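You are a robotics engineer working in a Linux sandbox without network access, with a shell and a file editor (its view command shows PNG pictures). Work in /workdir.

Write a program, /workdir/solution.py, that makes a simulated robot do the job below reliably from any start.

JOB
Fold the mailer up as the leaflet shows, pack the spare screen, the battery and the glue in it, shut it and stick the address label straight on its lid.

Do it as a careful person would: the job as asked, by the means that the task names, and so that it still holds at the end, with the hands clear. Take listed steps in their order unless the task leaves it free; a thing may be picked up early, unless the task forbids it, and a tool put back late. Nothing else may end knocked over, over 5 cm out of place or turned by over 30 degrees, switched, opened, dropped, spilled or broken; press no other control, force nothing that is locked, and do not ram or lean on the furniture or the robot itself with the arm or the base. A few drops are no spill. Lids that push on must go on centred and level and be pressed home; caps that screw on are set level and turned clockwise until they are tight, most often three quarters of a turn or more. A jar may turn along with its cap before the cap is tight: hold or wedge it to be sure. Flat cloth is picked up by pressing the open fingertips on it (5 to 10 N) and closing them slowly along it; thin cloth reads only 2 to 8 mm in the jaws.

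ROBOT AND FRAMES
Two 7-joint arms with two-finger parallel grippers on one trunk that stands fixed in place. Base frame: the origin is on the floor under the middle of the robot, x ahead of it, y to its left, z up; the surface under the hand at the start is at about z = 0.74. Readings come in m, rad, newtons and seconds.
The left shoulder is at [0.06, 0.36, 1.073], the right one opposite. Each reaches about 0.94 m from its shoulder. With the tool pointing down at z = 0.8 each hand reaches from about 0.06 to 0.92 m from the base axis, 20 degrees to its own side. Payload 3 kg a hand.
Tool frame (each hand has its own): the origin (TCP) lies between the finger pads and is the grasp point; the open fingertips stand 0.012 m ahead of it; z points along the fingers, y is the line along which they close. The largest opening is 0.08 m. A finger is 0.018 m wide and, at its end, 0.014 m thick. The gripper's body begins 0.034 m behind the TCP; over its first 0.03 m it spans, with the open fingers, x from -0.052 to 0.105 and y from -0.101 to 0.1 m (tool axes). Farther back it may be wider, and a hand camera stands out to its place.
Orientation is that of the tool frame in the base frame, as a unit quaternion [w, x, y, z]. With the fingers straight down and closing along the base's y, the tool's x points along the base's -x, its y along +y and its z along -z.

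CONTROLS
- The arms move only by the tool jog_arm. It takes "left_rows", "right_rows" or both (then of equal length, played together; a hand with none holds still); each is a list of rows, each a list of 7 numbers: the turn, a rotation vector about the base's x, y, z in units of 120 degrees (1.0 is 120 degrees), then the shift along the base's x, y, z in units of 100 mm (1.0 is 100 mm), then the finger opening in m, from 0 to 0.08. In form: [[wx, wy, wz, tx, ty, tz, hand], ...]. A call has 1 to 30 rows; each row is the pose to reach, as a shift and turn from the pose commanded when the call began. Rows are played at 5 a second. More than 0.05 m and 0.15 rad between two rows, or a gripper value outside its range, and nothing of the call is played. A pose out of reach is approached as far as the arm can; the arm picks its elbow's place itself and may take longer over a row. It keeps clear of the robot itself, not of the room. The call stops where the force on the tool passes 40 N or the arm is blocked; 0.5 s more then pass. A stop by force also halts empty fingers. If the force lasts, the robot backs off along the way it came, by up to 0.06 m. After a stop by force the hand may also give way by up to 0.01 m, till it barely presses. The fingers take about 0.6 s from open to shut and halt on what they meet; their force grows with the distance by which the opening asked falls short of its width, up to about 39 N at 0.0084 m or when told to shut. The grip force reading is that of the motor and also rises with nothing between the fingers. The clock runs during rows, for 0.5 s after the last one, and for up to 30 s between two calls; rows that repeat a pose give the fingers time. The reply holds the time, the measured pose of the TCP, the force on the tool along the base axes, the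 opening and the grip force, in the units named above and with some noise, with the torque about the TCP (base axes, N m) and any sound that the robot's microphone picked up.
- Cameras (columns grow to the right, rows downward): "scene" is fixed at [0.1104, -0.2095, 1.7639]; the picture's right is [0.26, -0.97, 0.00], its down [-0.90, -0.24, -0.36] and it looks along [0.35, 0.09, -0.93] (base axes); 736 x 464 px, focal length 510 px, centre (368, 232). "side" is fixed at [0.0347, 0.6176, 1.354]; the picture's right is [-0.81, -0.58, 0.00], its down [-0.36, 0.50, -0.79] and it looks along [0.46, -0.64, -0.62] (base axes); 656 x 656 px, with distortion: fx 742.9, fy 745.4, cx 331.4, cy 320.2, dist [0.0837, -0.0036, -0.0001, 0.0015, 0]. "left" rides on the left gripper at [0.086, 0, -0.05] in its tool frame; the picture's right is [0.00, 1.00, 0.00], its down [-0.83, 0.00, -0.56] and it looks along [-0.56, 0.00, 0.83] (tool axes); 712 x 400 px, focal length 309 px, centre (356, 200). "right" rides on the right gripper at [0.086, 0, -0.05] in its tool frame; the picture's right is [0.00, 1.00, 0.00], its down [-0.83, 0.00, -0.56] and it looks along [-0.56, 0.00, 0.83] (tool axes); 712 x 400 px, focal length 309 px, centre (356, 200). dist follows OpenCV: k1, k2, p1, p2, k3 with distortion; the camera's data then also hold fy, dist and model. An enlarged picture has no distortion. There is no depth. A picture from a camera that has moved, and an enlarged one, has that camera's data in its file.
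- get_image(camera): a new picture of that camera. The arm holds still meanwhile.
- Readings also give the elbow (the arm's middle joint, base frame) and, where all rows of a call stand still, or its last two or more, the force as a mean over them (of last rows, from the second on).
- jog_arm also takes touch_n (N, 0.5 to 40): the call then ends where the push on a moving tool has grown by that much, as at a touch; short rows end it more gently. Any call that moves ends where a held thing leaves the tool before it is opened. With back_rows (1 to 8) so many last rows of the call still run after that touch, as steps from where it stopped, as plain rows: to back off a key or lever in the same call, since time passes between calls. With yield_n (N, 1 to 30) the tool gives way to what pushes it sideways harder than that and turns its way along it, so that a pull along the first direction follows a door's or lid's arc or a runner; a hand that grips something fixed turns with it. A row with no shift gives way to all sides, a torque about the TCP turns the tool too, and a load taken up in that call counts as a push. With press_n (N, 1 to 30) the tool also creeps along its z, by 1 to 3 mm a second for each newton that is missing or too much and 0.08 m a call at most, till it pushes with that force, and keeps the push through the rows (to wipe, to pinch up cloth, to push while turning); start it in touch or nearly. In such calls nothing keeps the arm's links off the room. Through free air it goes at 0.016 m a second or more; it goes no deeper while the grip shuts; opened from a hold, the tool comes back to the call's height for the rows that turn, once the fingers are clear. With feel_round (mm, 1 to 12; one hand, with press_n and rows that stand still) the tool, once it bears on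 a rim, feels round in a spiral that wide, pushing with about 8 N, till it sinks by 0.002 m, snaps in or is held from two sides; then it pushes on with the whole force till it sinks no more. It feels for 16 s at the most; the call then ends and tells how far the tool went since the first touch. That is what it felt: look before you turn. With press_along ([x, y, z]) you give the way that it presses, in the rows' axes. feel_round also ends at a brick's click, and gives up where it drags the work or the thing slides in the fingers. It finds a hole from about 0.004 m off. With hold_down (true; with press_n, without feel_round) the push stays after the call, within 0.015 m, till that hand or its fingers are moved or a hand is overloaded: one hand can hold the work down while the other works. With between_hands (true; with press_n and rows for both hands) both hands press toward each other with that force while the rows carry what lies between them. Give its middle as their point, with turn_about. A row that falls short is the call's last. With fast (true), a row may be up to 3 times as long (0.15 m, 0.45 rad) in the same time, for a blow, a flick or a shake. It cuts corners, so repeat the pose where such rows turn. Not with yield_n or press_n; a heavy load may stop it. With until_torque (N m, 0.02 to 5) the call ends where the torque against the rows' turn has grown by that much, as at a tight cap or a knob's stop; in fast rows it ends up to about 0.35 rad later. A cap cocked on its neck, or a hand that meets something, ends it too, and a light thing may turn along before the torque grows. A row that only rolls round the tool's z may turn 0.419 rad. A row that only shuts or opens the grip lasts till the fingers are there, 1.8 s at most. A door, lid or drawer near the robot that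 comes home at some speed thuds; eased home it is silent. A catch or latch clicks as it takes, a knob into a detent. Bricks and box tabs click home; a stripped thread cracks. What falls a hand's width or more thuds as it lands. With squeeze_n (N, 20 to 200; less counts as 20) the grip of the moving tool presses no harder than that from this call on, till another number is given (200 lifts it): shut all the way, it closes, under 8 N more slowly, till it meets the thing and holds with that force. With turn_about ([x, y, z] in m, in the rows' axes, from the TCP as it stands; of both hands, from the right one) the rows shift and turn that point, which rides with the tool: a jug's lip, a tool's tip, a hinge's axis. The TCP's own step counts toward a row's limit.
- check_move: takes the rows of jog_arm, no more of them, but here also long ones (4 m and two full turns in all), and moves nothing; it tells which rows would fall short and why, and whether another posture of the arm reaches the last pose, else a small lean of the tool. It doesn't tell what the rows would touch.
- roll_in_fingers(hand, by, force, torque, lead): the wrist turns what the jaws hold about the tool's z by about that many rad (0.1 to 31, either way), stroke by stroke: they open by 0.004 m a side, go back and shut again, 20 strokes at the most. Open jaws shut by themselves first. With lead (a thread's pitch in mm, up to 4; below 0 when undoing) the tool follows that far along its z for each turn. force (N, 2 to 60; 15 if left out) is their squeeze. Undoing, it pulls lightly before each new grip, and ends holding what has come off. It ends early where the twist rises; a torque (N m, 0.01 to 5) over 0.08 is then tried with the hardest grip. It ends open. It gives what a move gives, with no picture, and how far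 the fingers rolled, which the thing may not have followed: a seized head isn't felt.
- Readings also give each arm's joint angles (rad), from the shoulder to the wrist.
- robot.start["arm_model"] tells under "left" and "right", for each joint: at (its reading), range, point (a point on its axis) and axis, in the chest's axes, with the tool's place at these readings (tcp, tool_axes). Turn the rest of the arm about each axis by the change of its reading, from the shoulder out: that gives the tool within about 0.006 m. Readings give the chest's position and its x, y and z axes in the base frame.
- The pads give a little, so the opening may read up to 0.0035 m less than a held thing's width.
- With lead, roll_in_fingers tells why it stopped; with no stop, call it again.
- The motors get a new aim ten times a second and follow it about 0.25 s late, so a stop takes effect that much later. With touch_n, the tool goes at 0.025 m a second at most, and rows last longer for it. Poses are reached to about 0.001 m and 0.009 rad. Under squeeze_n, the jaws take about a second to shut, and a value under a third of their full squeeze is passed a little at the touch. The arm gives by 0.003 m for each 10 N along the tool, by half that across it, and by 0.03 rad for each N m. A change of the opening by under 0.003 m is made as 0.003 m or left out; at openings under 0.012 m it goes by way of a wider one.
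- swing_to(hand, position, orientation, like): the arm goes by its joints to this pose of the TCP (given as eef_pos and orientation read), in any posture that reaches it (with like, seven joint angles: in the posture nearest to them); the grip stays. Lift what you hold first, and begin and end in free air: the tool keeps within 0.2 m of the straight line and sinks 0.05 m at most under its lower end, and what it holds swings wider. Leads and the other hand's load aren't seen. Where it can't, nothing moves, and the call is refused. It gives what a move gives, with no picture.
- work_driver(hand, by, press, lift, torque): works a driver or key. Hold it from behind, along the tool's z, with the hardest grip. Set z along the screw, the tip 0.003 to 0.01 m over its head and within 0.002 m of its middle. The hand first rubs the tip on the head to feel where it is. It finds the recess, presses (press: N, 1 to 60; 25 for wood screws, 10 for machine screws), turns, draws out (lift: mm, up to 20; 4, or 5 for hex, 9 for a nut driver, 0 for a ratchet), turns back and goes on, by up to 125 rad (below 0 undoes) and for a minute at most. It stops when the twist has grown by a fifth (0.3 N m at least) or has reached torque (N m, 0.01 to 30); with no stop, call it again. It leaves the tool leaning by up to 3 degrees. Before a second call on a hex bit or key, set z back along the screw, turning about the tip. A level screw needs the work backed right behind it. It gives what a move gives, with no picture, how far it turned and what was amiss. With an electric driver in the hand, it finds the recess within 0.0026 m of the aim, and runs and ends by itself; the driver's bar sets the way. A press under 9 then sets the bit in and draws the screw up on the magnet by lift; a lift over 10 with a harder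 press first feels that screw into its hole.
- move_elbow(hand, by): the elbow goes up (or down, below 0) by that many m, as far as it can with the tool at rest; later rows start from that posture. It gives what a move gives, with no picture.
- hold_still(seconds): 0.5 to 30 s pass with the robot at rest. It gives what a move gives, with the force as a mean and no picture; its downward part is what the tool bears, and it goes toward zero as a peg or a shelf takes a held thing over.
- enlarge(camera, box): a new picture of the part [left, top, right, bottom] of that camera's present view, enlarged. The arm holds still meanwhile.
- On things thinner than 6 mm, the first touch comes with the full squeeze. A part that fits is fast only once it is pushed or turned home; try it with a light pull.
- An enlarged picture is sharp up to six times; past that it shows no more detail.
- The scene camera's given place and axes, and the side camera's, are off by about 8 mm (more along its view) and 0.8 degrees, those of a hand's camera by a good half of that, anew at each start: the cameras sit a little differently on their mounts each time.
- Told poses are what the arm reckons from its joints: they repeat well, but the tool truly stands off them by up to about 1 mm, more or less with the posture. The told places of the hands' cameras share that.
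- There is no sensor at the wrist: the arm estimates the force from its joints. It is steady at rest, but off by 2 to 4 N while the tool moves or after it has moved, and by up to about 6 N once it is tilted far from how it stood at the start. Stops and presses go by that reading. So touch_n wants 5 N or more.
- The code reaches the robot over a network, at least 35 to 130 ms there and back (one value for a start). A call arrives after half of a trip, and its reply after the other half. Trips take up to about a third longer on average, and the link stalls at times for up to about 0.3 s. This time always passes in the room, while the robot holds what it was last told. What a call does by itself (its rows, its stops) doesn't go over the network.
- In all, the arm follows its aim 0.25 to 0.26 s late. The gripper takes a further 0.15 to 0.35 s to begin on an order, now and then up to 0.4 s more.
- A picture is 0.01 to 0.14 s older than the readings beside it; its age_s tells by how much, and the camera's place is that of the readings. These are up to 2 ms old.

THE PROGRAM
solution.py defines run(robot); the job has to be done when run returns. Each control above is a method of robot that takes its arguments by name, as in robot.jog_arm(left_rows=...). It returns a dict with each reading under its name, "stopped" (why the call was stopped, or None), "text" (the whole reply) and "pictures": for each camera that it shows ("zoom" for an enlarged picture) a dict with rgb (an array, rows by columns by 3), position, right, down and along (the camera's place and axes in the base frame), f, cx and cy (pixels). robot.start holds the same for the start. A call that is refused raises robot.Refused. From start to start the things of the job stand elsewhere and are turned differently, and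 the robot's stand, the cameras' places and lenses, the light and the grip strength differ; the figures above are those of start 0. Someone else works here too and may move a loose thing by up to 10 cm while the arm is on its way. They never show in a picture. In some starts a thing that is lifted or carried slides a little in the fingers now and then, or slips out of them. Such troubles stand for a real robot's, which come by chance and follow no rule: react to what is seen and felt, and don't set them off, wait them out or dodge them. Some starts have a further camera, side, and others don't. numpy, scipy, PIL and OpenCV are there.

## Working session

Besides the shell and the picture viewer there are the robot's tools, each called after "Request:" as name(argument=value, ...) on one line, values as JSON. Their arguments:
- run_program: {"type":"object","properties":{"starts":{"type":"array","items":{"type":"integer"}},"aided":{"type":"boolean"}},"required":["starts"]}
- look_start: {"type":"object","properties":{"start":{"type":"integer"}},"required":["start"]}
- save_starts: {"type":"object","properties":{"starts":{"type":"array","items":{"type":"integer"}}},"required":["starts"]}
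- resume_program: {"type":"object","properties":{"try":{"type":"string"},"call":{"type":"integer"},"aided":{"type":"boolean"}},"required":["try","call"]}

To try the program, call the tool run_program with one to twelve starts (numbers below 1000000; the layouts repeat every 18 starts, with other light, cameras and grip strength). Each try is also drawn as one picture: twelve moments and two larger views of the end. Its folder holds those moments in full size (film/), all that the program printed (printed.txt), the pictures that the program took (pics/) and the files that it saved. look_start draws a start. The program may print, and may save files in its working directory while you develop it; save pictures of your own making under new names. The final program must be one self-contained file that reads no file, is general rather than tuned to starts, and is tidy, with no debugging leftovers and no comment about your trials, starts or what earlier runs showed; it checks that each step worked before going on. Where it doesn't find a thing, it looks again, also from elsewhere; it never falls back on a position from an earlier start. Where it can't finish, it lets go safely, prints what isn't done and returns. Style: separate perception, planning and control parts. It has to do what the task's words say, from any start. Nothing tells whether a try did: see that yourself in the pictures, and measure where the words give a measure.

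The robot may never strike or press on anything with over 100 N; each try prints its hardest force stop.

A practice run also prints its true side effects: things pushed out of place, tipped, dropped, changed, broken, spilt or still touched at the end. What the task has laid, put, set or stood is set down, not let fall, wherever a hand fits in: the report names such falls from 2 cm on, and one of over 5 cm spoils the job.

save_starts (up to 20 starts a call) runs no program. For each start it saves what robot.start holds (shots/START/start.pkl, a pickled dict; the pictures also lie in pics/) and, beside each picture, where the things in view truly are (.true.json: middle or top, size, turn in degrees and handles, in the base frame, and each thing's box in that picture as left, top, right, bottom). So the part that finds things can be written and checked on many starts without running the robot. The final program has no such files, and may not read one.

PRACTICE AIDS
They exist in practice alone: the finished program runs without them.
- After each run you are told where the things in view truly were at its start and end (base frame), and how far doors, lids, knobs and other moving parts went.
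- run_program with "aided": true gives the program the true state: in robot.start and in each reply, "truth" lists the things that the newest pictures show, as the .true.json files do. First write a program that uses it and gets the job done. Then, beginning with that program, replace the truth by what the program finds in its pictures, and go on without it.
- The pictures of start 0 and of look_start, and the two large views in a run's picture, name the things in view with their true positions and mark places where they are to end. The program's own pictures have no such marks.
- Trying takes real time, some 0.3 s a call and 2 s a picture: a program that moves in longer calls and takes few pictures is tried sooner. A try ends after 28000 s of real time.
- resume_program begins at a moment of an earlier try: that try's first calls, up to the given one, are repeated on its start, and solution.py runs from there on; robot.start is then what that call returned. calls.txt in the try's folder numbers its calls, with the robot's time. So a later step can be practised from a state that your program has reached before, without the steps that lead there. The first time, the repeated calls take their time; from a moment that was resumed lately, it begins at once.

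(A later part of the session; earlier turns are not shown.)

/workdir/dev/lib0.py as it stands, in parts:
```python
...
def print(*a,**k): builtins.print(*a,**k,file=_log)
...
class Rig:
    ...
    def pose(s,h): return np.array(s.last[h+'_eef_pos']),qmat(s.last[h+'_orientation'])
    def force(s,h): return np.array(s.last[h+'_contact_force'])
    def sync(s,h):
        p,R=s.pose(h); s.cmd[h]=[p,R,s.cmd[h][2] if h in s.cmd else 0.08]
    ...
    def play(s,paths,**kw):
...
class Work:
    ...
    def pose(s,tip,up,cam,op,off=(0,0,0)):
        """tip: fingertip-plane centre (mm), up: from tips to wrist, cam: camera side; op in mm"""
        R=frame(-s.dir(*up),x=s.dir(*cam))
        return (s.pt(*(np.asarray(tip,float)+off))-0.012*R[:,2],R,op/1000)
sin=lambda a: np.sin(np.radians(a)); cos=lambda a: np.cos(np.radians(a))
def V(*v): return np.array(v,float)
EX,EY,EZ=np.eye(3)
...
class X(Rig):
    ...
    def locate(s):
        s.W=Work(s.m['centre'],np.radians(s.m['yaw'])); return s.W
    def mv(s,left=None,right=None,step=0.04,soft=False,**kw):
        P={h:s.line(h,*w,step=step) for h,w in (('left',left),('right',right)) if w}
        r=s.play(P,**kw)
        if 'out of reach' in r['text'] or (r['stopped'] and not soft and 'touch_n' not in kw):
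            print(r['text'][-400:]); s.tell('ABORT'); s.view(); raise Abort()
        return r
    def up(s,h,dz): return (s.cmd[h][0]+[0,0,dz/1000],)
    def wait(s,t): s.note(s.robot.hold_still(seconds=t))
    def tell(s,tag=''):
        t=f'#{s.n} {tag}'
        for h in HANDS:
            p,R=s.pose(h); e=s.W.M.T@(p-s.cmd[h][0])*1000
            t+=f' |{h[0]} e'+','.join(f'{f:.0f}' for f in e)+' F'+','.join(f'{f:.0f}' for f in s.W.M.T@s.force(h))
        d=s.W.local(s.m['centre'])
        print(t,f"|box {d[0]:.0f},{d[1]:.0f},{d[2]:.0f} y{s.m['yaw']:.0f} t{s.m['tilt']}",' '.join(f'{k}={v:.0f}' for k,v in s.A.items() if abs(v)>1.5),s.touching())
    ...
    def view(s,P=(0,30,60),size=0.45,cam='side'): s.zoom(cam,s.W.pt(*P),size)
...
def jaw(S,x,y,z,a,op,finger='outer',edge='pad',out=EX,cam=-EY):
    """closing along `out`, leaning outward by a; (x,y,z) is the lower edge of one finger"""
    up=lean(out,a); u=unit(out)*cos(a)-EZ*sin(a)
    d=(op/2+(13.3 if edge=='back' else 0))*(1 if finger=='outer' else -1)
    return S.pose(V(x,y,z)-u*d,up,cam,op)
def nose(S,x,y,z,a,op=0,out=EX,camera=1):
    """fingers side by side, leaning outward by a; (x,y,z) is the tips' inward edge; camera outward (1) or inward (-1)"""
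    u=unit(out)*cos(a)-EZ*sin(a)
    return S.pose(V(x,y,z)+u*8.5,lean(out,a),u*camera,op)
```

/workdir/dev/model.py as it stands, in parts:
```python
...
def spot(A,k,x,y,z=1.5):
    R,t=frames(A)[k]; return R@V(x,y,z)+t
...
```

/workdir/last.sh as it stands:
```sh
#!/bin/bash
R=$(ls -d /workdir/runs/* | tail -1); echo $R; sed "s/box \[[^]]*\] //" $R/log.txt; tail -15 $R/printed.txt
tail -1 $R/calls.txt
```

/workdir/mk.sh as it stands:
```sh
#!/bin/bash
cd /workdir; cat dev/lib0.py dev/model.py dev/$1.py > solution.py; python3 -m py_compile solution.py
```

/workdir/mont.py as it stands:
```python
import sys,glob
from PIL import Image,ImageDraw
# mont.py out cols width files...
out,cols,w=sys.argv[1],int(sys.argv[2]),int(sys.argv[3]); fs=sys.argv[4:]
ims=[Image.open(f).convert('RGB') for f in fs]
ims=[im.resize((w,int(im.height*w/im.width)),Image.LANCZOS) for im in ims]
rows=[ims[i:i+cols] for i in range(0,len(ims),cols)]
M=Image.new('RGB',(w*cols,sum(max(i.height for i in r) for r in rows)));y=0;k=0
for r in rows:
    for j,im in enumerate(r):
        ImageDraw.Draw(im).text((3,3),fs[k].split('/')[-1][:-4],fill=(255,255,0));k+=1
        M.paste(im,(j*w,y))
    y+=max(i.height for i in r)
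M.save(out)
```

Request:
resume_program(try="030_start14", call=12, aided=true)

```text
start 14: the program ran to its end; ended at 48 s after 16 calls; force stops 1, the hardest at 40 N; side effects: order mailer is still touched; picture: runs/049_start14/film.png
truly, at the start (base frame, m): mailer middle [0.449, 0.106, 0.741], turned -86.0 degrees; spare screen middle [0.583, 0.398, 0.748], turned -55.0 degrees; mailer inside top [0.453, 0.106, 0.743], turned -86.0 degrees; battery middle [0.48, 0.523, 0.748], turned -6.0 degrees; glue middle [0.7, 0.265, 0.749], turned -145.0 degrees; address label middle [0.588, -0.326, 0.815], turned -82.0 degrees; mailer left inner wall middle [0.435, 0.297, 0.741], turned to -0.0 degrees (shut 90.0, open 0.0); label feeder middle [0.628, -0.32, 0.777], turned -82.0 degrees; mailer right lid wing middle [0.616, 0.017, 0.741], turned to 0.0 degrees (shut 90.0, open 0.0); mailer left wall top middle [0.437, 0.262, 0.741], turned to -0.0 degrees (shut 90.0, open 0.0); mailer right back ear middle [0.536, 0.005, 0.741], turned to 0.0 degrees (shut 90.0, open 0.0); mailer left outer wall middle [0.44, 0.226, 0.741], turned to -0.0 degrees (shut 90.0, open 0.0); mailer right inner wall middle [0.463, -0.086, 0.741], turned to -0.0 degrees (shut 90.0, open 0.0); mailer left back ear middle [0.521, 0.217, 0.741], turned to 0.0 degrees (shut 90.0, open 0.0); mailer right wall top middle [0.46, -0.051, 0.741], turned to -0.0 degrees (shut 90.0, open 0.0); mailer right outer wall middle [0.457, -0.015, 0.741], turned to -0.0 degrees (shut 90.0, open 0.0)
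truly, at the end (base frame, m): mailer middle [0.456, 0.074, 0.741], turned -85.0 degrees; spare screen middle [0.583, 0.398, 0.748], turned -55.0 degrees; mailer inside top [0.46, 0.074, 0.743], turned -85.0 degrees; battery middle [0.48, 0.523, 0.748], turned -6.0 degrees; glue middle [0.7, 0.265, 0.749], turned -145.0 degrees; address label middle [0.588, -0.326, 0.815], turned -82.0 degrees; mailer front wall middle [0.376, 0.067, 0.752], turned to 18.4 degrees (shut 90.0, open 0.0); mailer back wall middle [0.537, 0.08, 0.742], turned to 0.0 degrees (shut 90.0, open 0.0); mailer right front ear middle [0.386, -0.039, 0.751], turned to 0.2 degrees (shut 90.0, open 0.0); mailer left back ear middle [0.527, 0.186, 0.742], turned to 0.2 degrees (shut 90.0, open 0.0); mailer left outer wall middle [0.446, 0.194, 0.742], turned to 0.1 degrees (shut 90.0, open 0.0); mailer left wall top middle [0.443, 0.23, 0.742], turned to -0.0 degrees (shut 90.0, open 0.0); mailer left front ear middle [0.369, 0.173, 0.751], turned to 0.0 degrees (shut 90.0, open 0.0); mailer lid middle [0.617, 0.086, 0.742], turned to -0.0 degrees (shut 90.0, open 0.0); mailer right outer wall middle [0.465, -0.047, 0.742], turned to 0.1 degrees (shut 90.0, open 0.0); mailer left lid wing middle [0.608, 0.187, 0.742], turned to 0.1 degrees (shut 90.0, open 0.0)
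truly, parts that move: mailer left inner wall turns from 90 (shut) to 0 (open) degrees: -0 at the start, -0 to -0 on the way, -0 at the end; mailer right lid wing turns from 90 (shut) to 0 (open) degrees: 0 at the start, 0 to 0 on the way, 0 at the end; mailer left wall top turns from 90 (shut) to 0 (open) degrees: -0 at the start, -0 to -0 on the way, -0 at the end; mailer right back ear turns from 90 (shut) to 0 (open) degrees: 0 at the start, 0 to 0.2 on the way, 0.2 at the end; mailer left outer wall turns from 90 (shut) to 0 (open) degrees: -0 at the start, -0 to 0.1 on the way, 0.1 at the end; mailer right inner wall turns from 90 (shut) to 0 (open) degrees: -0 at the start, -0 to -0 on the way, -0 at the end; mailer left back ear turns from 90 (shut) to 0 (open) degrees: 0 at the start, 0 to 0.2 on the way, 0.2 at the end; mailer right wall top turns from 90 (shut) to 0 (open) degrees: -0 at the start, -0 to -0 on the way, -0 at the end
```

```bash
cd /workdir; ./last.sh
```

```text
/workdir/runs/049_start14
#5 ready |l e1,0,4 F0,-2,7 |r e-0,-0,0 F2,-0,2 |box 0,0,2 y-86 t0  [l table:0 T:1]
#6 preload |l e-1,4,4 F-1,8,4 |r e-0,-4,-0 F2,-11,2 |box -1,6,2 y-86 t0  [l T:-2 table:0] [r F:-1 table:-0 base:1]
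#7 (3, 7, 11, 16, 21) |l e-1,4,4 F-2,10,5 |r e-0,-5,-0 F0,-13,5 |box -2,7,2 y-86 t0 F=16 [l T:-2 table:0] [r F:-0 base:1]
#8 (26, 31, 36) |l e-1,6,4 F-1,13,4 |r e-1,-6,-1 F3,-14,3 |box -1,8,3 y-86 t1 F=25 [l T:-2 table:0] [r F:2] [arms blade/l7:25]
#9 (41, 46, 52) |l e-1,6,4 F-1,14,3 |r e-1,-6,3 F3,-18,12 |box -1,8,1 y-86 t0 F=44 [l T:-2 table:0] [r F:-1] [arms blade/l7:11]
#10 released |l e0,2,4 F-2,3,6 |r e-0,0,-0 F-1,-2,2 |box -2,4,2 y-86 t0 F=17 [l T:-1 table:0] [r base:1]
#14 hold |l e0,-0,8 F-8,-8,25 |r e1,-1,0 F-1,-0,0 |box -0,-3,1 y-86 t0 F=17 [l base:-0 cam/LID:1]
STOP 15 stopped in row 3 (left hand): the force on the tool passed its limit at 40 N (the readings are from after the stop); the commanded pose is now the measured one
bow: [0.0309, -0.095, 1.2609]
right joints allow a turn about the tool's z of: [1.92, -6.109]
chest position: [0.0001, -0.0, 1.0731]
chest axes: [[1.0, 0.0, -0.0001], [0.0, 1.0, 0.0], [0.0001, 0.0, 1.0]]
stops so far: 1, the hardest at 40 N
stopped in row 3 (left hand): the force on the tool passed its limit at 40 N (the readings are from after the stop); the commanded pose is now the measured one
#15 ABORT |l e1,1,8 F0,-2,-0 |r e0,0,0 F-1,1,-1 |box 0,1,1 y-85 t0 F=18 [l base:1 cam/LID:2] [r table:1 cam/table:2]
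28 47.5 s enlarge
```

```bash
cd /workdir; R=runs/049_start14; python3 mont.py pics/m.png 2 700 $(ls $R/film/*.png | tail -1) $R/pics/*zoom.png
```

```text
(no output)
```

View /workdir/pics/m.png

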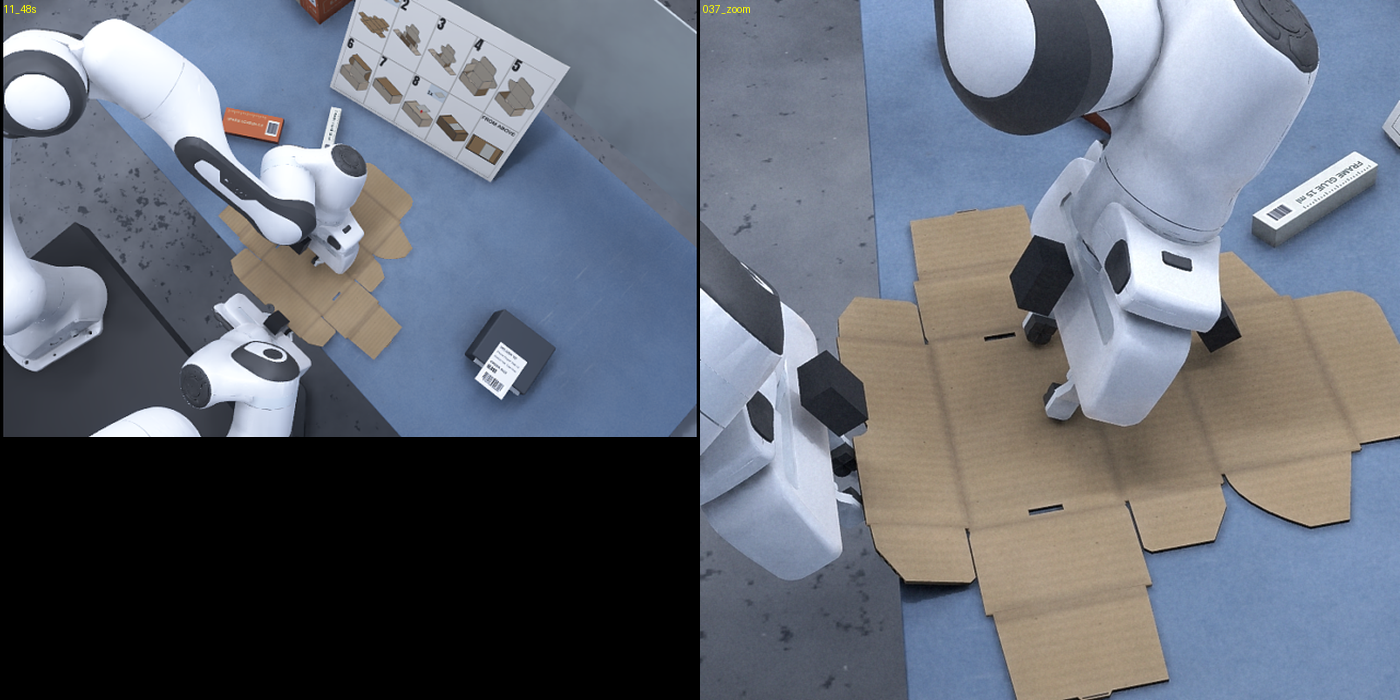

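```bash
cd /workdir; cat > dev/y0.py <<'EOF'
def main(robot):
    g=X(robot,14); W=g.W
    def f(tag):
        p,R=g.pose('left'); print(tag,'t',g.last['time_s'],'F',g.force('left').round(0),'e',((p-g.cmd['left'][0])*1000).round(1),'rot',np.degrees(Rot.from_matrix(R@g.cmd['left'][1].T).as_rotvec()).round(1),(g.last['stopped'] or '')[:40])
    g.mv(left=[g.up('left',60)],right=[g.up('right',60)])
    g.mv(right=[jaw(W,250,0,200,0,80)])
    for a in (0,25):
      for mode in ('plain','down'):
        hold=lambda z: nose(W,-35,13,z+17*sin(a),a,60,out=EY,camera=-1)
        g.mv(left=[hold(60),hold(6)])
        if mode=='plain': g.mv(left=[hold(-5)],step=0.003,soft=True)
        else: g.play({'left':[hold(6)]*8},press_n=24,hold_down=True,press_along=[0,0,-1])
        f((a,mode))
        for n in (1,3,10,25):
            g.play({'right':[jaw(W,250+10*(k%2),0,200,0,80) for k in range(n)]}); f(n)
        g.wait(5); f('wait')
        g.sync('left'); g.mv(left=[hold(30)]); f('up')
EOF
./mk.sh y0
```

```text
(no output)
```

Request:
resume_program(try="030_start14", call=12, aided=true)

```text
start 14: the program ran to its end; ended at 42 s after 12 calls; force stops 1, the hardest at 40 N; side effects: order mailer is still touched; picture: runs/050_start14/film.png
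truly, at the start (base frame, m): mailer middle [0.449, 0.106, 0.741], turned -86.0 degrees; spare screen middle [0.583, 0.398, 0.748], turned -55.0 degrees; mailer inside top [0.453, 0.106, 0.743], turned -86.0 degrees; battery middle [0.48, 0.523, 0.748], turned -6.0 degrees; glue middle [0.7, 0.265, 0.749], turned -145.0 degrees; address label middle [0.588, -0.326, 0.815], turned -82.0 degrees; mailer left inner wall middle [0.435, 0.297, 0.741], turned to -0.0 degrees (shut 90.0, open 0.0); label feeder middle [0.628, -0.32, 0.777], turned -82.0 degrees; mailer right lid wing middle [0.616, 0.017, 0.741], turned to 0.0 degrees (shut 90.0, open 0.0); mailer left wall top middle [0.437, 0.262, 0.741], turned to -0.0 degrees (shut 90.0, open 0.0); mailer right back ear middle [0.536, 0.005, 0.741], turned to 0.0 degrees (shut 90.0, open 0.0); mailer left outer wall middle [0.44, 0.226, 0.741], turned to -0.0 degrees (shut 90.0, open 0.0); mailer right inner wall middle [0.463, -0.086, 0.741], turned to -0.0 degrees (shut 90.0, open 0.0); mailer left back ear middle [0.521, 0.217, 0.741], turned to 0.0 degrees (shut 90.0, open 0.0); mailer right wall top middle [0.46, -0.051, 0.741], turned to -0.0 degrees (shut 90.0, open 0.0); mailer right outer wall middle [0.457, -0.015, 0.741], turned to -0.0 degrees (shut 90.0, open 0.0)
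truly, at the end (base frame, m): mailer middle [0.451, 0.073, 0.742], turned -86.0 degrees; spare screen middle [0.583, 0.398, 0.748], turned -55.0 degrees; mailer inside top [0.455, 0.073, 0.743], turned -86.0 degrees; battery middle [0.48, 0.523, 0.748], turned -6.0 degrees; glue middle [0.7, 0.265, 0.749], turned -145.0 degrees; address label middle [0.588, -0.326, 0.815], turned -82.0 degrees; mailer back wall middle [0.533, 0.078, 0.742], turned to 0.0 degrees (shut 90.0, open 0.0); mailer left outer wall middle [0.443, 0.193, 0.742], turned to 0.6 degrees (shut 90.0, open 0.0); mailer left back ear middle [0.524, 0.184, 0.742], turned to 0.2 degrees (shut 90.0, open 0.0); mailer front wall middle [0.37, 0.067, 0.742], turned to 0.2 degrees (shut 90.0, open 0.0); mailer left wall top middle [0.441, 0.229, 0.742], turned to -0.0 degrees (shut 90.0, open 0.0); mailer left front ear middle [0.364, 0.173, 0.742], turned to 0.0 degrees (shut 90.0, open 0.0); mailer lid middle [0.612, 0.083, 0.742], turned to -0.0 degrees (shut 90.0, open 0.0); mailer right back ear middle [0.538, -0.028, 0.742], turned to 0.2 degrees (shut 90.0, open 0.0); mailer left lid wing middle [0.605, 0.184, 0.742], turned to 0.1 degrees (shut 90.0, open 0.0); mailer left inner wall middle [0.438, 0.264, 0.743], turned to -0.0 degrees (shut 90.0, open 0.0)
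truly, parts that move: mailer left inner wall turns from 90 (shut) to 0 (open) degrees: -0 at the start, -0 to -0 on the way, -0 at the end; mailer right lid wing turns from 90 (shut) to 0 (open) degrees: 0 at the start, 0 to 0 on the way, 0 at the end; mailer left wall top turns from 90 (shut) to 0 (open) degrees: -0 at the start, -0 to -0 on the way, -0 at the end; mailer right back ear turns from 90 (shut) to 0 (open) degrees: 0 at the start, 0 to 0.2 on the way, 0.2 at the end; mailer left outer wall turns from 90 (shut) to 0 (open) degrees: -0 at the start, -0 to 0.6 on the way, 0.6 at the end; mailer right inner wall turns from 90 (shut) to 0 (open) degrees: -0 at the start, -0 to -0 on the way, -0 at the end; mailer left back ear turns from 90 (shut) to 0 (open) degrees: 0 at the start, 0 to 0.2 on the way, 0.2 at the end; mailer right wall top turns from 90 (shut) to 0 (open) degrees: -0 at the start, -0 to -0 on the way, 0 at the end
```

```bash
cd /workdir; ./last.sh | cut -c1-200
```

```text
/workdir/runs/050_start14
(0, 'plain') t 24.1 F [-8.  4. 22.] e [-0.7 -0.7  7.8] rot [ 0.  -0.1  0. ] 
1 t 24.9 F [-8.  4. 22.] e [-0.7 -0.7  7.8] rot [ 0.  -0.1  0. ] 
3 t 26.0 F [-8.  4. 23.] e [-0.6 -0.7  7.8] rot [ 0.  -0.1  0. ] 
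10 t 28.6 F [-8.  4. 22.] e [-0.5 -0.8  7.8] rot [ 0.  -0.1 -0.1] 
25 t 34.1 F [-7.  3. 22.] e [-0.2 -0.8  7.8] rot [ 0.  -0.2 -0.1] 
wait t 39.7 F [-7.  4. 22.] e [-0.  -0.9  8. ] rot [ 0.  -0.2 -0.1] 
up t 40.6 F [-0.  0.  2.] e [-0.8  1.  -8.5] rot [-0.   0.1  0. ] 
STOP 11 stopped in row 3 (left hand): the force on the tool passed its limit at 40 N (the readings are from after the stop); the commanded pose is now the measured one
[0.111, -0.328, 1.3942]
left joints allow a turn about the tool's z of: [5.061, -2.269]
chest position: [0.0, -0.0001, 1.073]
chest axes: [[1.0, 0.0, -0.0001], [0.0, 1.0, 0.0001], [0.0001, -0.0001, 1.0]]
stops so far: 1, the hardest at 40 N
stopped in row 3 (left hand): the force on the tool passed its limit at 40 N (the readings are from after the stop); the commanded pose is now the measured one
#11 ABORT |l e0,0,0 F-1,-1,2 |r e1,0,0 F-0,-1,-0 |box -1,0,1 y-86 t0  [l base:0]
24 42.0 s enlarge
```

```bash
cd /workdir; cat > dev/y1.py <<'EOF'
def main(robot):
    g=X(robot,14); W=g.W; X0=25
    Fr=lambda y,z,a=2.5,op=80,x=X0: jaw(W,x,y,z,a,op,out=-EY,cam=EX)
    stop=lambda y,z: nose(W,0,y,z,0,60,out=EY,camera=-1)
    g.mv(left=[g.up('left',60)],right=[g.up('right',60)])
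    g.mv(right=[Fr(-125,130,20)]); g.mv(left=[stop(270,130)])
    g.mv(left=[stop(270,6)],right=[Fr(-121,8)]); g.mv(left=[stop(270,-4)],step=0.003); g.tell('ready')
    g.mv(right=[Fr(-117.5,0.7),Fr(-103,0.7)],step=0.003); g.tell('preload')
    tilt=lambda z: np.degrees(np.arcsin((3.5-z)/(80 if z<3.5 else 93)))
    def af(t,pre):
        z=0.5+(64-pre)*sin(t); return Fr(-49+3-(67-pre)*cos(t),z,max(-14,tilt(z)))
    g.mv(right=[af(t,10) for t in (3,7,11,16,21,26,31,36,41,46,52)]); g.tell('lifted')
    g.mv(right=[af(*q) for q in ((45,2),(33,-3),(20,-6))]+[Fr(-120,8,20)],step=0.02); g.tell('released')
    def arc(th,a=20):
        c=spot({'F':th},'F',0,-113,0)+V(0,3,0); t=max(th,90-a); return Fr(c[1]+11*cos(t),max(6,c[2]-11*sin(t)),a)
    t0=g.A['F']
    for a,b in ((t0-3,35),(35,50),(50,70),(70,90),(90,120),(120,141)):
        g.mv(right=[arc(t) for t in np.arange(a,b,7)]+[arc(b)],step=0.02); g.tell(b)
    g.wait(15)
    g.mv(right=[arc(t) for t in np.arange(132,60,-7)]); g.tell('released')
    g.mv(right=[g.up('right',60)],left=[g.up('left',90)]); g.tell('done'); g.view((0,70,40),0.55)
EOF
./mk.sh y1
```

```text
(no output)
```

Request:
resume_program(try="030_start14", call=12, aided=true)

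```text
start 14: the program ran to its end; ended at 63 s after 18 calls; force stops 0; side effects: none; picture: runs/051_start14/film.png
truly, at the start (base frame, m): mailer middle [0.449, 0.106, 0.741], turned -86.0 degrees; spare screen middle [0.583, 0.398, 0.748], turned -55.0 degrees; mailer inside top [0.453, 0.106, 0.743], turned -86.0 degrees; battery middle [0.48, 0.523, 0.748], turned -6.0 degrees; glue middle [0.7, 0.265, 0.749], turned -145.0 degrees; address label middle [0.588, -0.326, 0.815], turned -82.0 degrees; mailer left inner wall middle [0.435, 0.297, 0.741], turned to -0.0 degrees (shut 90.0, open 0.0); label feeder middle [0.628, -0.32, 0.777], turned -82.0 degrees; mailer right lid wing middle [0.616, 0.017, 0.741], turned to 0.0 degrees (shut 90.0, open 0.0); mailer left wall top middle [0.437, 0.262, 0.741], turned to -0.0 degrees (shut 90.0, open 0.0); mailer right back ear middle [0.536, 0.005, 0.741], turned to 0.0 degrees (shut 90.0, open 0.0); mailer left outer wall middle [0.44, 0.226, 0.741], turned to -0.0 degrees (shut 90.0, open 0.0); mailer right inner wall middle [0.463, -0.086, 0.741], turned to -0.0 degrees (shut 90.0, open 0.0); mailer left back ear middle [0.521, 0.217, 0.741], turned to 0.0 degrees (shut 90.0, open 0.0); mailer right wall top middle [0.46, -0.051, 0.741], turned to -0.0 degrees (shut 90.0, open 0.0); mailer right outer wall middle [0.457, -0.015, 0.741], turned to -0.0 degrees (shut 90.0, open 0.0)
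truly, at the end (base frame, m): mailer middle [0.452, 0.073, 0.742], turned -86.0 degrees; spare screen middle [0.583, 0.398, 0.748], turned -55.0 degrees; mailer inside top [0.456, 0.073, 0.743], turned -86.0 degrees; battery middle [0.48, 0.523, 0.748], turned -6.0 degrees; glue middle [0.7, 0.265, 0.749], turned -145.0 degrees; address label middle [0.588, -0.326, 0.815], turned -82.0 degrees; mailer front wall middle [0.399, 0.069, 0.773], turned to 82.8 degrees (shut 90.0, open 0.0); mailer tuck flap middle [0.689, 0.091, 0.742], turned to -0.0 degrees (shut 90.0, open 0.0); mailer right front ear middle [0.407, -0.037, 0.772], turned to -1.0 degrees (shut 90.0, open 0.0); mailer lid middle [0.613, 0.085, 0.742], turned to 0.1 degrees (shut 90.0, open 0.0); mailer left front ear middle [0.391, 0.175, 0.772], turned to -1.0 degrees (shut 90.0, open 0.0); mailer right outer wall middle [0.461, -0.048, 0.742], turned to 0.0 degrees (shut 90.0, open 0.0); mailer right lid wing middle [0.62, -0.015, 0.742], turned to 0.0 degrees (shut 90.0, open 0.0); mailer back wall middle [0.534, 0.079, 0.741], turned to 0.0 degrees (shut 90.0, open 0.0); mailer left lid wing middle [0.605, 0.185, 0.742], turned to 0.1 degrees (shut 90.0, open 0.0); mailer right wall top middle [0.464, -0.083, 0.742], turned to -0.0 degrees (shut 90.0, open 0.0)
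truly, parts that move: mailer left inner wall turns from 90 (shut) to 0 (open) degrees: -0 at the start, -0 to -0 on the way, -0 at the end; mailer right lid wing turns from 90 (shut) to 0 (open) degrees: 0 at the start, 0 to 0 on the way, 0 at the end; mailer left wall top turns from 90 (shut) to 0 (open) degrees: -0 at the start, -0 to -0 on the way, 0 at the end; mailer right back ear turns from 90 (shut) to 0 (open) degrees: 0 at the start, 0 to 0.2 on the way, 0.2 at the end; mailer left outer wall turns from 90 (shut) to 0 (open) degrees: -0 at the start, -0 to -0 on the way, 0 at the end; mailer right inner wall turns from 90 (shut) to 0 (open) degrees: -0 at the start, -0 to -0 on the way, -0 at the end; mailer left back ear turns from 90 (shut) to 0 (open) degrees: 0 at the start, 0 to 0.2 on the way, 0.2 at the end; mailer right wall top turns from 90 (shut) to 0 (open) degrees: -0 at the start, -0 to -0 on the way, -0 at the end
```

```bash
cd /workdir; ./last.sh | cut -c1-220
```

```text
/workdir/runs/051_start14
#5 ready |l e1,0,4 F0,-2,7 |r e0,-0,0 F1,0,1 |box 0,0,2 y-86 t0  [l table:0 T:1]
#6 preload |l e-0,3,4 F-1,7,5 |r e0,-4,-0 F2,-11,3 |box -1,6,2 y-86 t0  [l T:-2 table:0] [r F:-1 table:0 base:1]
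#7 lifted |l e-2,6,4 F-2,14,3 |r e-0,-6,2 F5,-17,13 |box -1,8,1 y-86 t0 F=44 [l T:-2 table:0] [r F:-1] [arms blade/l7:10]
#8 released |l e0,1,4 F-1,3,5 |r e-0,0,0 F0,-1,0 |box -1,4,2 y-86 t0 F=17 [l T:-2 table:-0]
#9 35 |l e0,1,4 F-1,3,6 |r e0,-2,0 F-0,-4,-0 |box -2,4,3 y-86 t2 B=2 F=29 [l T:-2 table:-0] [r F:-3]
#10 50 |l e0,1,4 F-2,3,6 |r e-1,-2,1 F0,-5,2 |box -2,4,6 y-86 t5 B=5 F=39 [l T:-2 table:-0] [r F:-6]
#11 70 |l e0,1,4 F-2,3,6 |r e0,-1,1 F0,-5,2 |box -1,4,5 y-86 t4 B=4 F=61 [l T:-2 table:-0] [r F:-8]
#12 90 |l e0,1,4 F-1,3,6 |r e-0,-1,1 F1,-3,0 |box -1,4,6 y-86 t5 B=5 F=81 [l T:-2 table:-0] [r F:-5]
#13 120 |l e0,1,4 F-1,3,6 |r e-0,-1,0 F1,-2,1 |box -1,4,6 y-86 t5 B=4 F=118 [l T:-2 table:-0] [r F:-0] [arms blade/hand:41]
#14 141 |l e-0,2,4 F-1,3,6 |r e-1,-3,2 F0,-8,5 |box -2,4,5 y-86 t4 B=4 F=138 Rfe=-2 Lfe=-2 [l T:-2 table:-0] [r F:2] [arms blade/hand:36]
#16 released |l e-0,2,4 F-1,3,5 |r e0,-0,0 F-1,-2,0 |box -1,4,2 y-86 t0 F=83 [l T:-2 table:-0]
#17 done |l e-0,-0,0 F-1,-0,1 |r e0,-0,-0 F1,-0,2 |box -1,1,2 y-86 t0 F=83 
30 62.6 s enlarge
```

```bash
cd /workdir; cat > dev/y2.py <<'EOF'
def main(robot):
    g=X(robot,14); W=g.W; g.A.update(F=83)
    Tu=lambda y,z,a=2.5,op=80,x=-10: jaw(W,x,y,z,a,op,out=EY,cam=-EX)
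    stop=lambda y,z: nose(W,-10,y,z+17*sin(20),20,60,out=-EY,camera=1)
    g.mv(right=[stop(-75,110)],left=[Tu(278,90)])
    g.mv(right=[stop(-75,30),stop(-55,3)],left=[Tu(275,8)]); g.mv(right=[stop(-52,1)],step=0.003); g.tell('ready')
    g.mv(left=[Tu(272,0.5),Tu(257,-0.5)],step=0.003); g.tell('preload')
    tilt=lambda z: np.degrees(np.arcsin((3.5-z)/(80 if z<3.5 else 93)))
    def at(t,pre):
        z=0.5+(59-pre)*sin(t); return Tu(208.5-3+(62-pre)*cos(t),z-1,max(-14,tilt(z+1)))
    for ts in ((3,7,11,16,21),(26,31,36),(41,46)):
        g.mv(left=[at(t,10) for t in ts]); g.tell(ts)
    g.mv(left=[at(*q) for q in ((40,2),(30,-3),(20,-6))]+[Tu(280,12,35)],step=0.02); g.tell('released')
    W=g.locate()
    hold=lambda z: nose(W,178,0,z+17*sin(15),15,60,out=EX,camera=1)
    g.mv(right=[stop(-80,30),stop(-80,110)]); g.mv(right=[hold(110),hold(8)]); g.mv(right=[hold(-4)],step=0.003); g.tell('hold')
    T0=g.A['T']
    def arc(th):
        l=np.clip(0.8*th,0,11); A={'B':th,'LID':l,'T':T0+0.35*l}; a=np.interp(th,(0,40),(35,20))
        c=spot(A,'T',0,267.5,0); t=max(sum(A.values()),90-a); return Tu(c[1]-11*cos(t),max(9,c[2]-11*sin(t)),a)
    for a,b in ((-2,10),(10,30),(30,60),(60,90),(90,120),(120,140)):
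        g.mv(left=[arc(t) for t in np.arange(a,b,5)]+[arc(b)]); g.tell(b)
    g.view((0,0,60),0.5); g.wait(15); g.tell('held')
    g.mv(left=[arc(t) for t in np.arange(132,50,-7)]); g.tell('released')
    g.mv(left=[g.up('left',60)]); g.tell('done'); g.view((0,30,80),0.5)
EOF
./mk.sh y2
```

```text
(no output)
```

Request:
resume_program(try="051_start14", call=29, aided=true)

```text
start 14: the program ran to its end; ended at 77 s after 9 calls; force stops 0; side effects: none; picture: runs/052_start14/film.png
truly, at the start (base frame, m): mailer middle [0.449, 0.106, 0.741], turned -86.0 degrees; spare screen middle [0.583, 0.398, 0.748], turned -55.0 degrees; mailer inside top [0.453, 0.106, 0.743], turned -86.0 degrees; battery middle [0.48, 0.523, 0.748], turned -6.0 degrees; glue middle [0.7, 0.265, 0.749], turned -145.0 degrees; address label middle [0.588, -0.326, 0.815], turned -82.0 degrees; mailer left inner wall middle [0.435, 0.297, 0.741], turned to -0.0 degrees (shut 90.0, open 0.0); label feeder middle [0.628, -0.32, 0.777], turned -82.0 degrees; mailer right lid wing middle [0.616, 0.017, 0.741], turned to 0.0 degrees (shut 90.0, open 0.0); mailer left wall top middle [0.437, 0.262, 0.741], turned to -0.0 degrees (shut 90.0, open 0.0); mailer right back ear middle [0.536, 0.005, 0.741], turned to 0.0 degrees (shut 90.0, open 0.0); mailer left outer wall middle [0.44, 0.226, 0.741], turned to -0.0 degrees (shut 90.0, open 0.0); mailer right inner wall middle [0.463, -0.086, 0.741], turned to -0.0 degrees (shut 90.0, open 0.0); mailer left back ear middle [0.521, 0.217, 0.741], turned to 0.0 degrees (shut 90.0, open 0.0); mailer right wall top middle [0.46, -0.051, 0.741], turned to -0.0 degrees (shut 90.0, open 0.0); mailer right outer wall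 middle [0.457, -0.015, 0.741], turned to -0.0 degrees (shut 90.0, open 0.0)
truly, at the end (base frame, m): mailer middle [0.453, 0.075, 0.741], turned -86.0 degrees; spare screen middle [0.583, 0.398, 0.748], turned -55.0 degrees; mailer inside top [0.457, 0.075, 0.743], turned -86.0 degrees; battery middle [0.48, 0.523, 0.748], turned -6.0 degrees; glue middle [0.7, 0.265, 0.749], turned -145.0 degrees; address label middle [0.588, -0.326, 0.815], turned -82.0 degrees; mailer front wall middle [0.4, 0.071, 0.773], turned to 82.8 degrees (shut 90.0, open 0.0); mailer tuck flap middle [0.69, 0.091, 0.742], turned to 1.3 degrees (shut 90.0, open 0.0); mailer lid middle [0.614, 0.086, 0.742], turned to -0.0 degrees (shut 90.0, open 0.0); mailer left front ear middle [0.393, 0.178, 0.772], turned to -1.0 degrees (shut 90.0, open 0.0); mailer right front ear middle [0.407, -0.035, 0.772], turned to -1.0 degrees (shut 90.0, open 0.0); mailer left outer wall middle [0.445, 0.196, 0.742], turned to 0.0 degrees (shut 90.0, open 0.0); mailer left lid wing middle [0.607, 0.186, 0.742], turned to 0.4 degrees (shut 90.0, open 0.0); mailer right outer wall middle [0.461, -0.046, 0.742], turned to 0.0 degrees (shut 90.0, open 0.0); mailer back wall middle [0.535, 0.08, 0.742], turned to 0.0 degrees (shut 90.0, open 0.0); mailer right lid wing middle [0.62, -0.015, 0.742], turned to 0.3 degrees (shut 90.0, open 0.0)
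truly, parts that move: mailer left inner wall turns from 90 (shut) to 0 (open) degrees: -0 at the start, -0 to -0 on the way, -0 at the end; mailer right lid wing turns from 90 (shut) to 0 (open) degrees: 0 at the start, 0 to 0.3 on the way, 0.3 at the end; mailer left wall top turns from 90 (shut) to 0 (open) degrees: -0 at the start, -0 to -0 on the way, 0 at the end; mailer right back ear turns from 90 (shut) to 0 (open) degrees: 0 at the start, 0 to 0.2 on the way, 0.2 at the end; mailer left outer wall turns from 90 (shut) to 0 (open) degrees: -0 at the start, -0 to -0 on the way, 0 at the end; mailer right inner wall turns from 90 (shut) to 0 (open) degrees: -0 at the start, -0 to -0 on the way, -0 at the end; mailer left back ear turns from 90 (shut) to 0 (open) degrees: 0 at the start, 0 to 0.2 on the way, 0.2 at the end; mailer right wall top turns from 90 (shut) to 0 (open) degrees: -0 at the start, -0 to -0 on the way, -0 at the end
```

```bash
cd /workdir; ./last.sh | cut -c1-220
```

```text
/workdir/runs/052_start14
#3 ready |l e0,-1,0 F-1,-1,1 |r e1,-0,0 F1,-1,0 |box 0,0,2 y-86 t0 F=83 [r box/F:-5 table:1 F:1]
#4 preload |l e-1,3,1 F-0,10,0 |r e-1,-5,0 F-0,-12,2 |box -2,-7,5 y-86 t2 F=83 [l LID:-3 T:-1 table:0] [r box/F:-3 F:-1 table:1 slab/Lfe:2]
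#5 (3, 7, 11, 16, 21) |l e-1,4,3 F-2,10,6 |r e-0,-5,0 F-1,-11,2 |box -2,-7,4 y-86 t3 F=83 T=14 LID=2 B=2 [l LID:-6 T:-2] [r box/F:-3 F:-1 table:1 slab/Lfe:2]
#6 (26, 31, 36) |l e1,-0,-0 F-1,1,0 |r e0,1,0 F0,-1,1 |box -2,0,2 y-86 t0 F=83 [r box/F:-5 F:-0 table:1]
#7 (41, 46) |l e0,-0,-1 F-2,1,2 |r e0,0,0 F-0,-1,1 |box -2,0,2 y-86 t0 F=83 [r box/F:-5 F:0 table:1]
_contact_force: [-0.8, -1.3, 0.2]
right_wrist_torque: [0.12, -0.17, 0.04]
right_opening: 0.06
right_gripper_force: 0.0
right_joint angles: [1.093, 0.593, -0.206, 2.22, -0.96, 0.18, 1.803]
right_elbow: [0.1871, -0.151, 1.29]
left joints allow a turn about the tool's z of: [2.618, -3.142]
chest position: [-0.0002, -0.0001, 1.073]
chest axes: [[1.0, 0.0, 0.0], [0.0, 1.0, 0.0001], [0.0, -0.0001, 1.0]]
#8 ABORT |l e-0,-2,-1 F-1,-3,-1 |r e0,0,0 F1,-1,0 |box -2,1,1 y-86 t0 F=83 [r box/F:-5 table:1 F:1]
38 76.8 s enlarge
```

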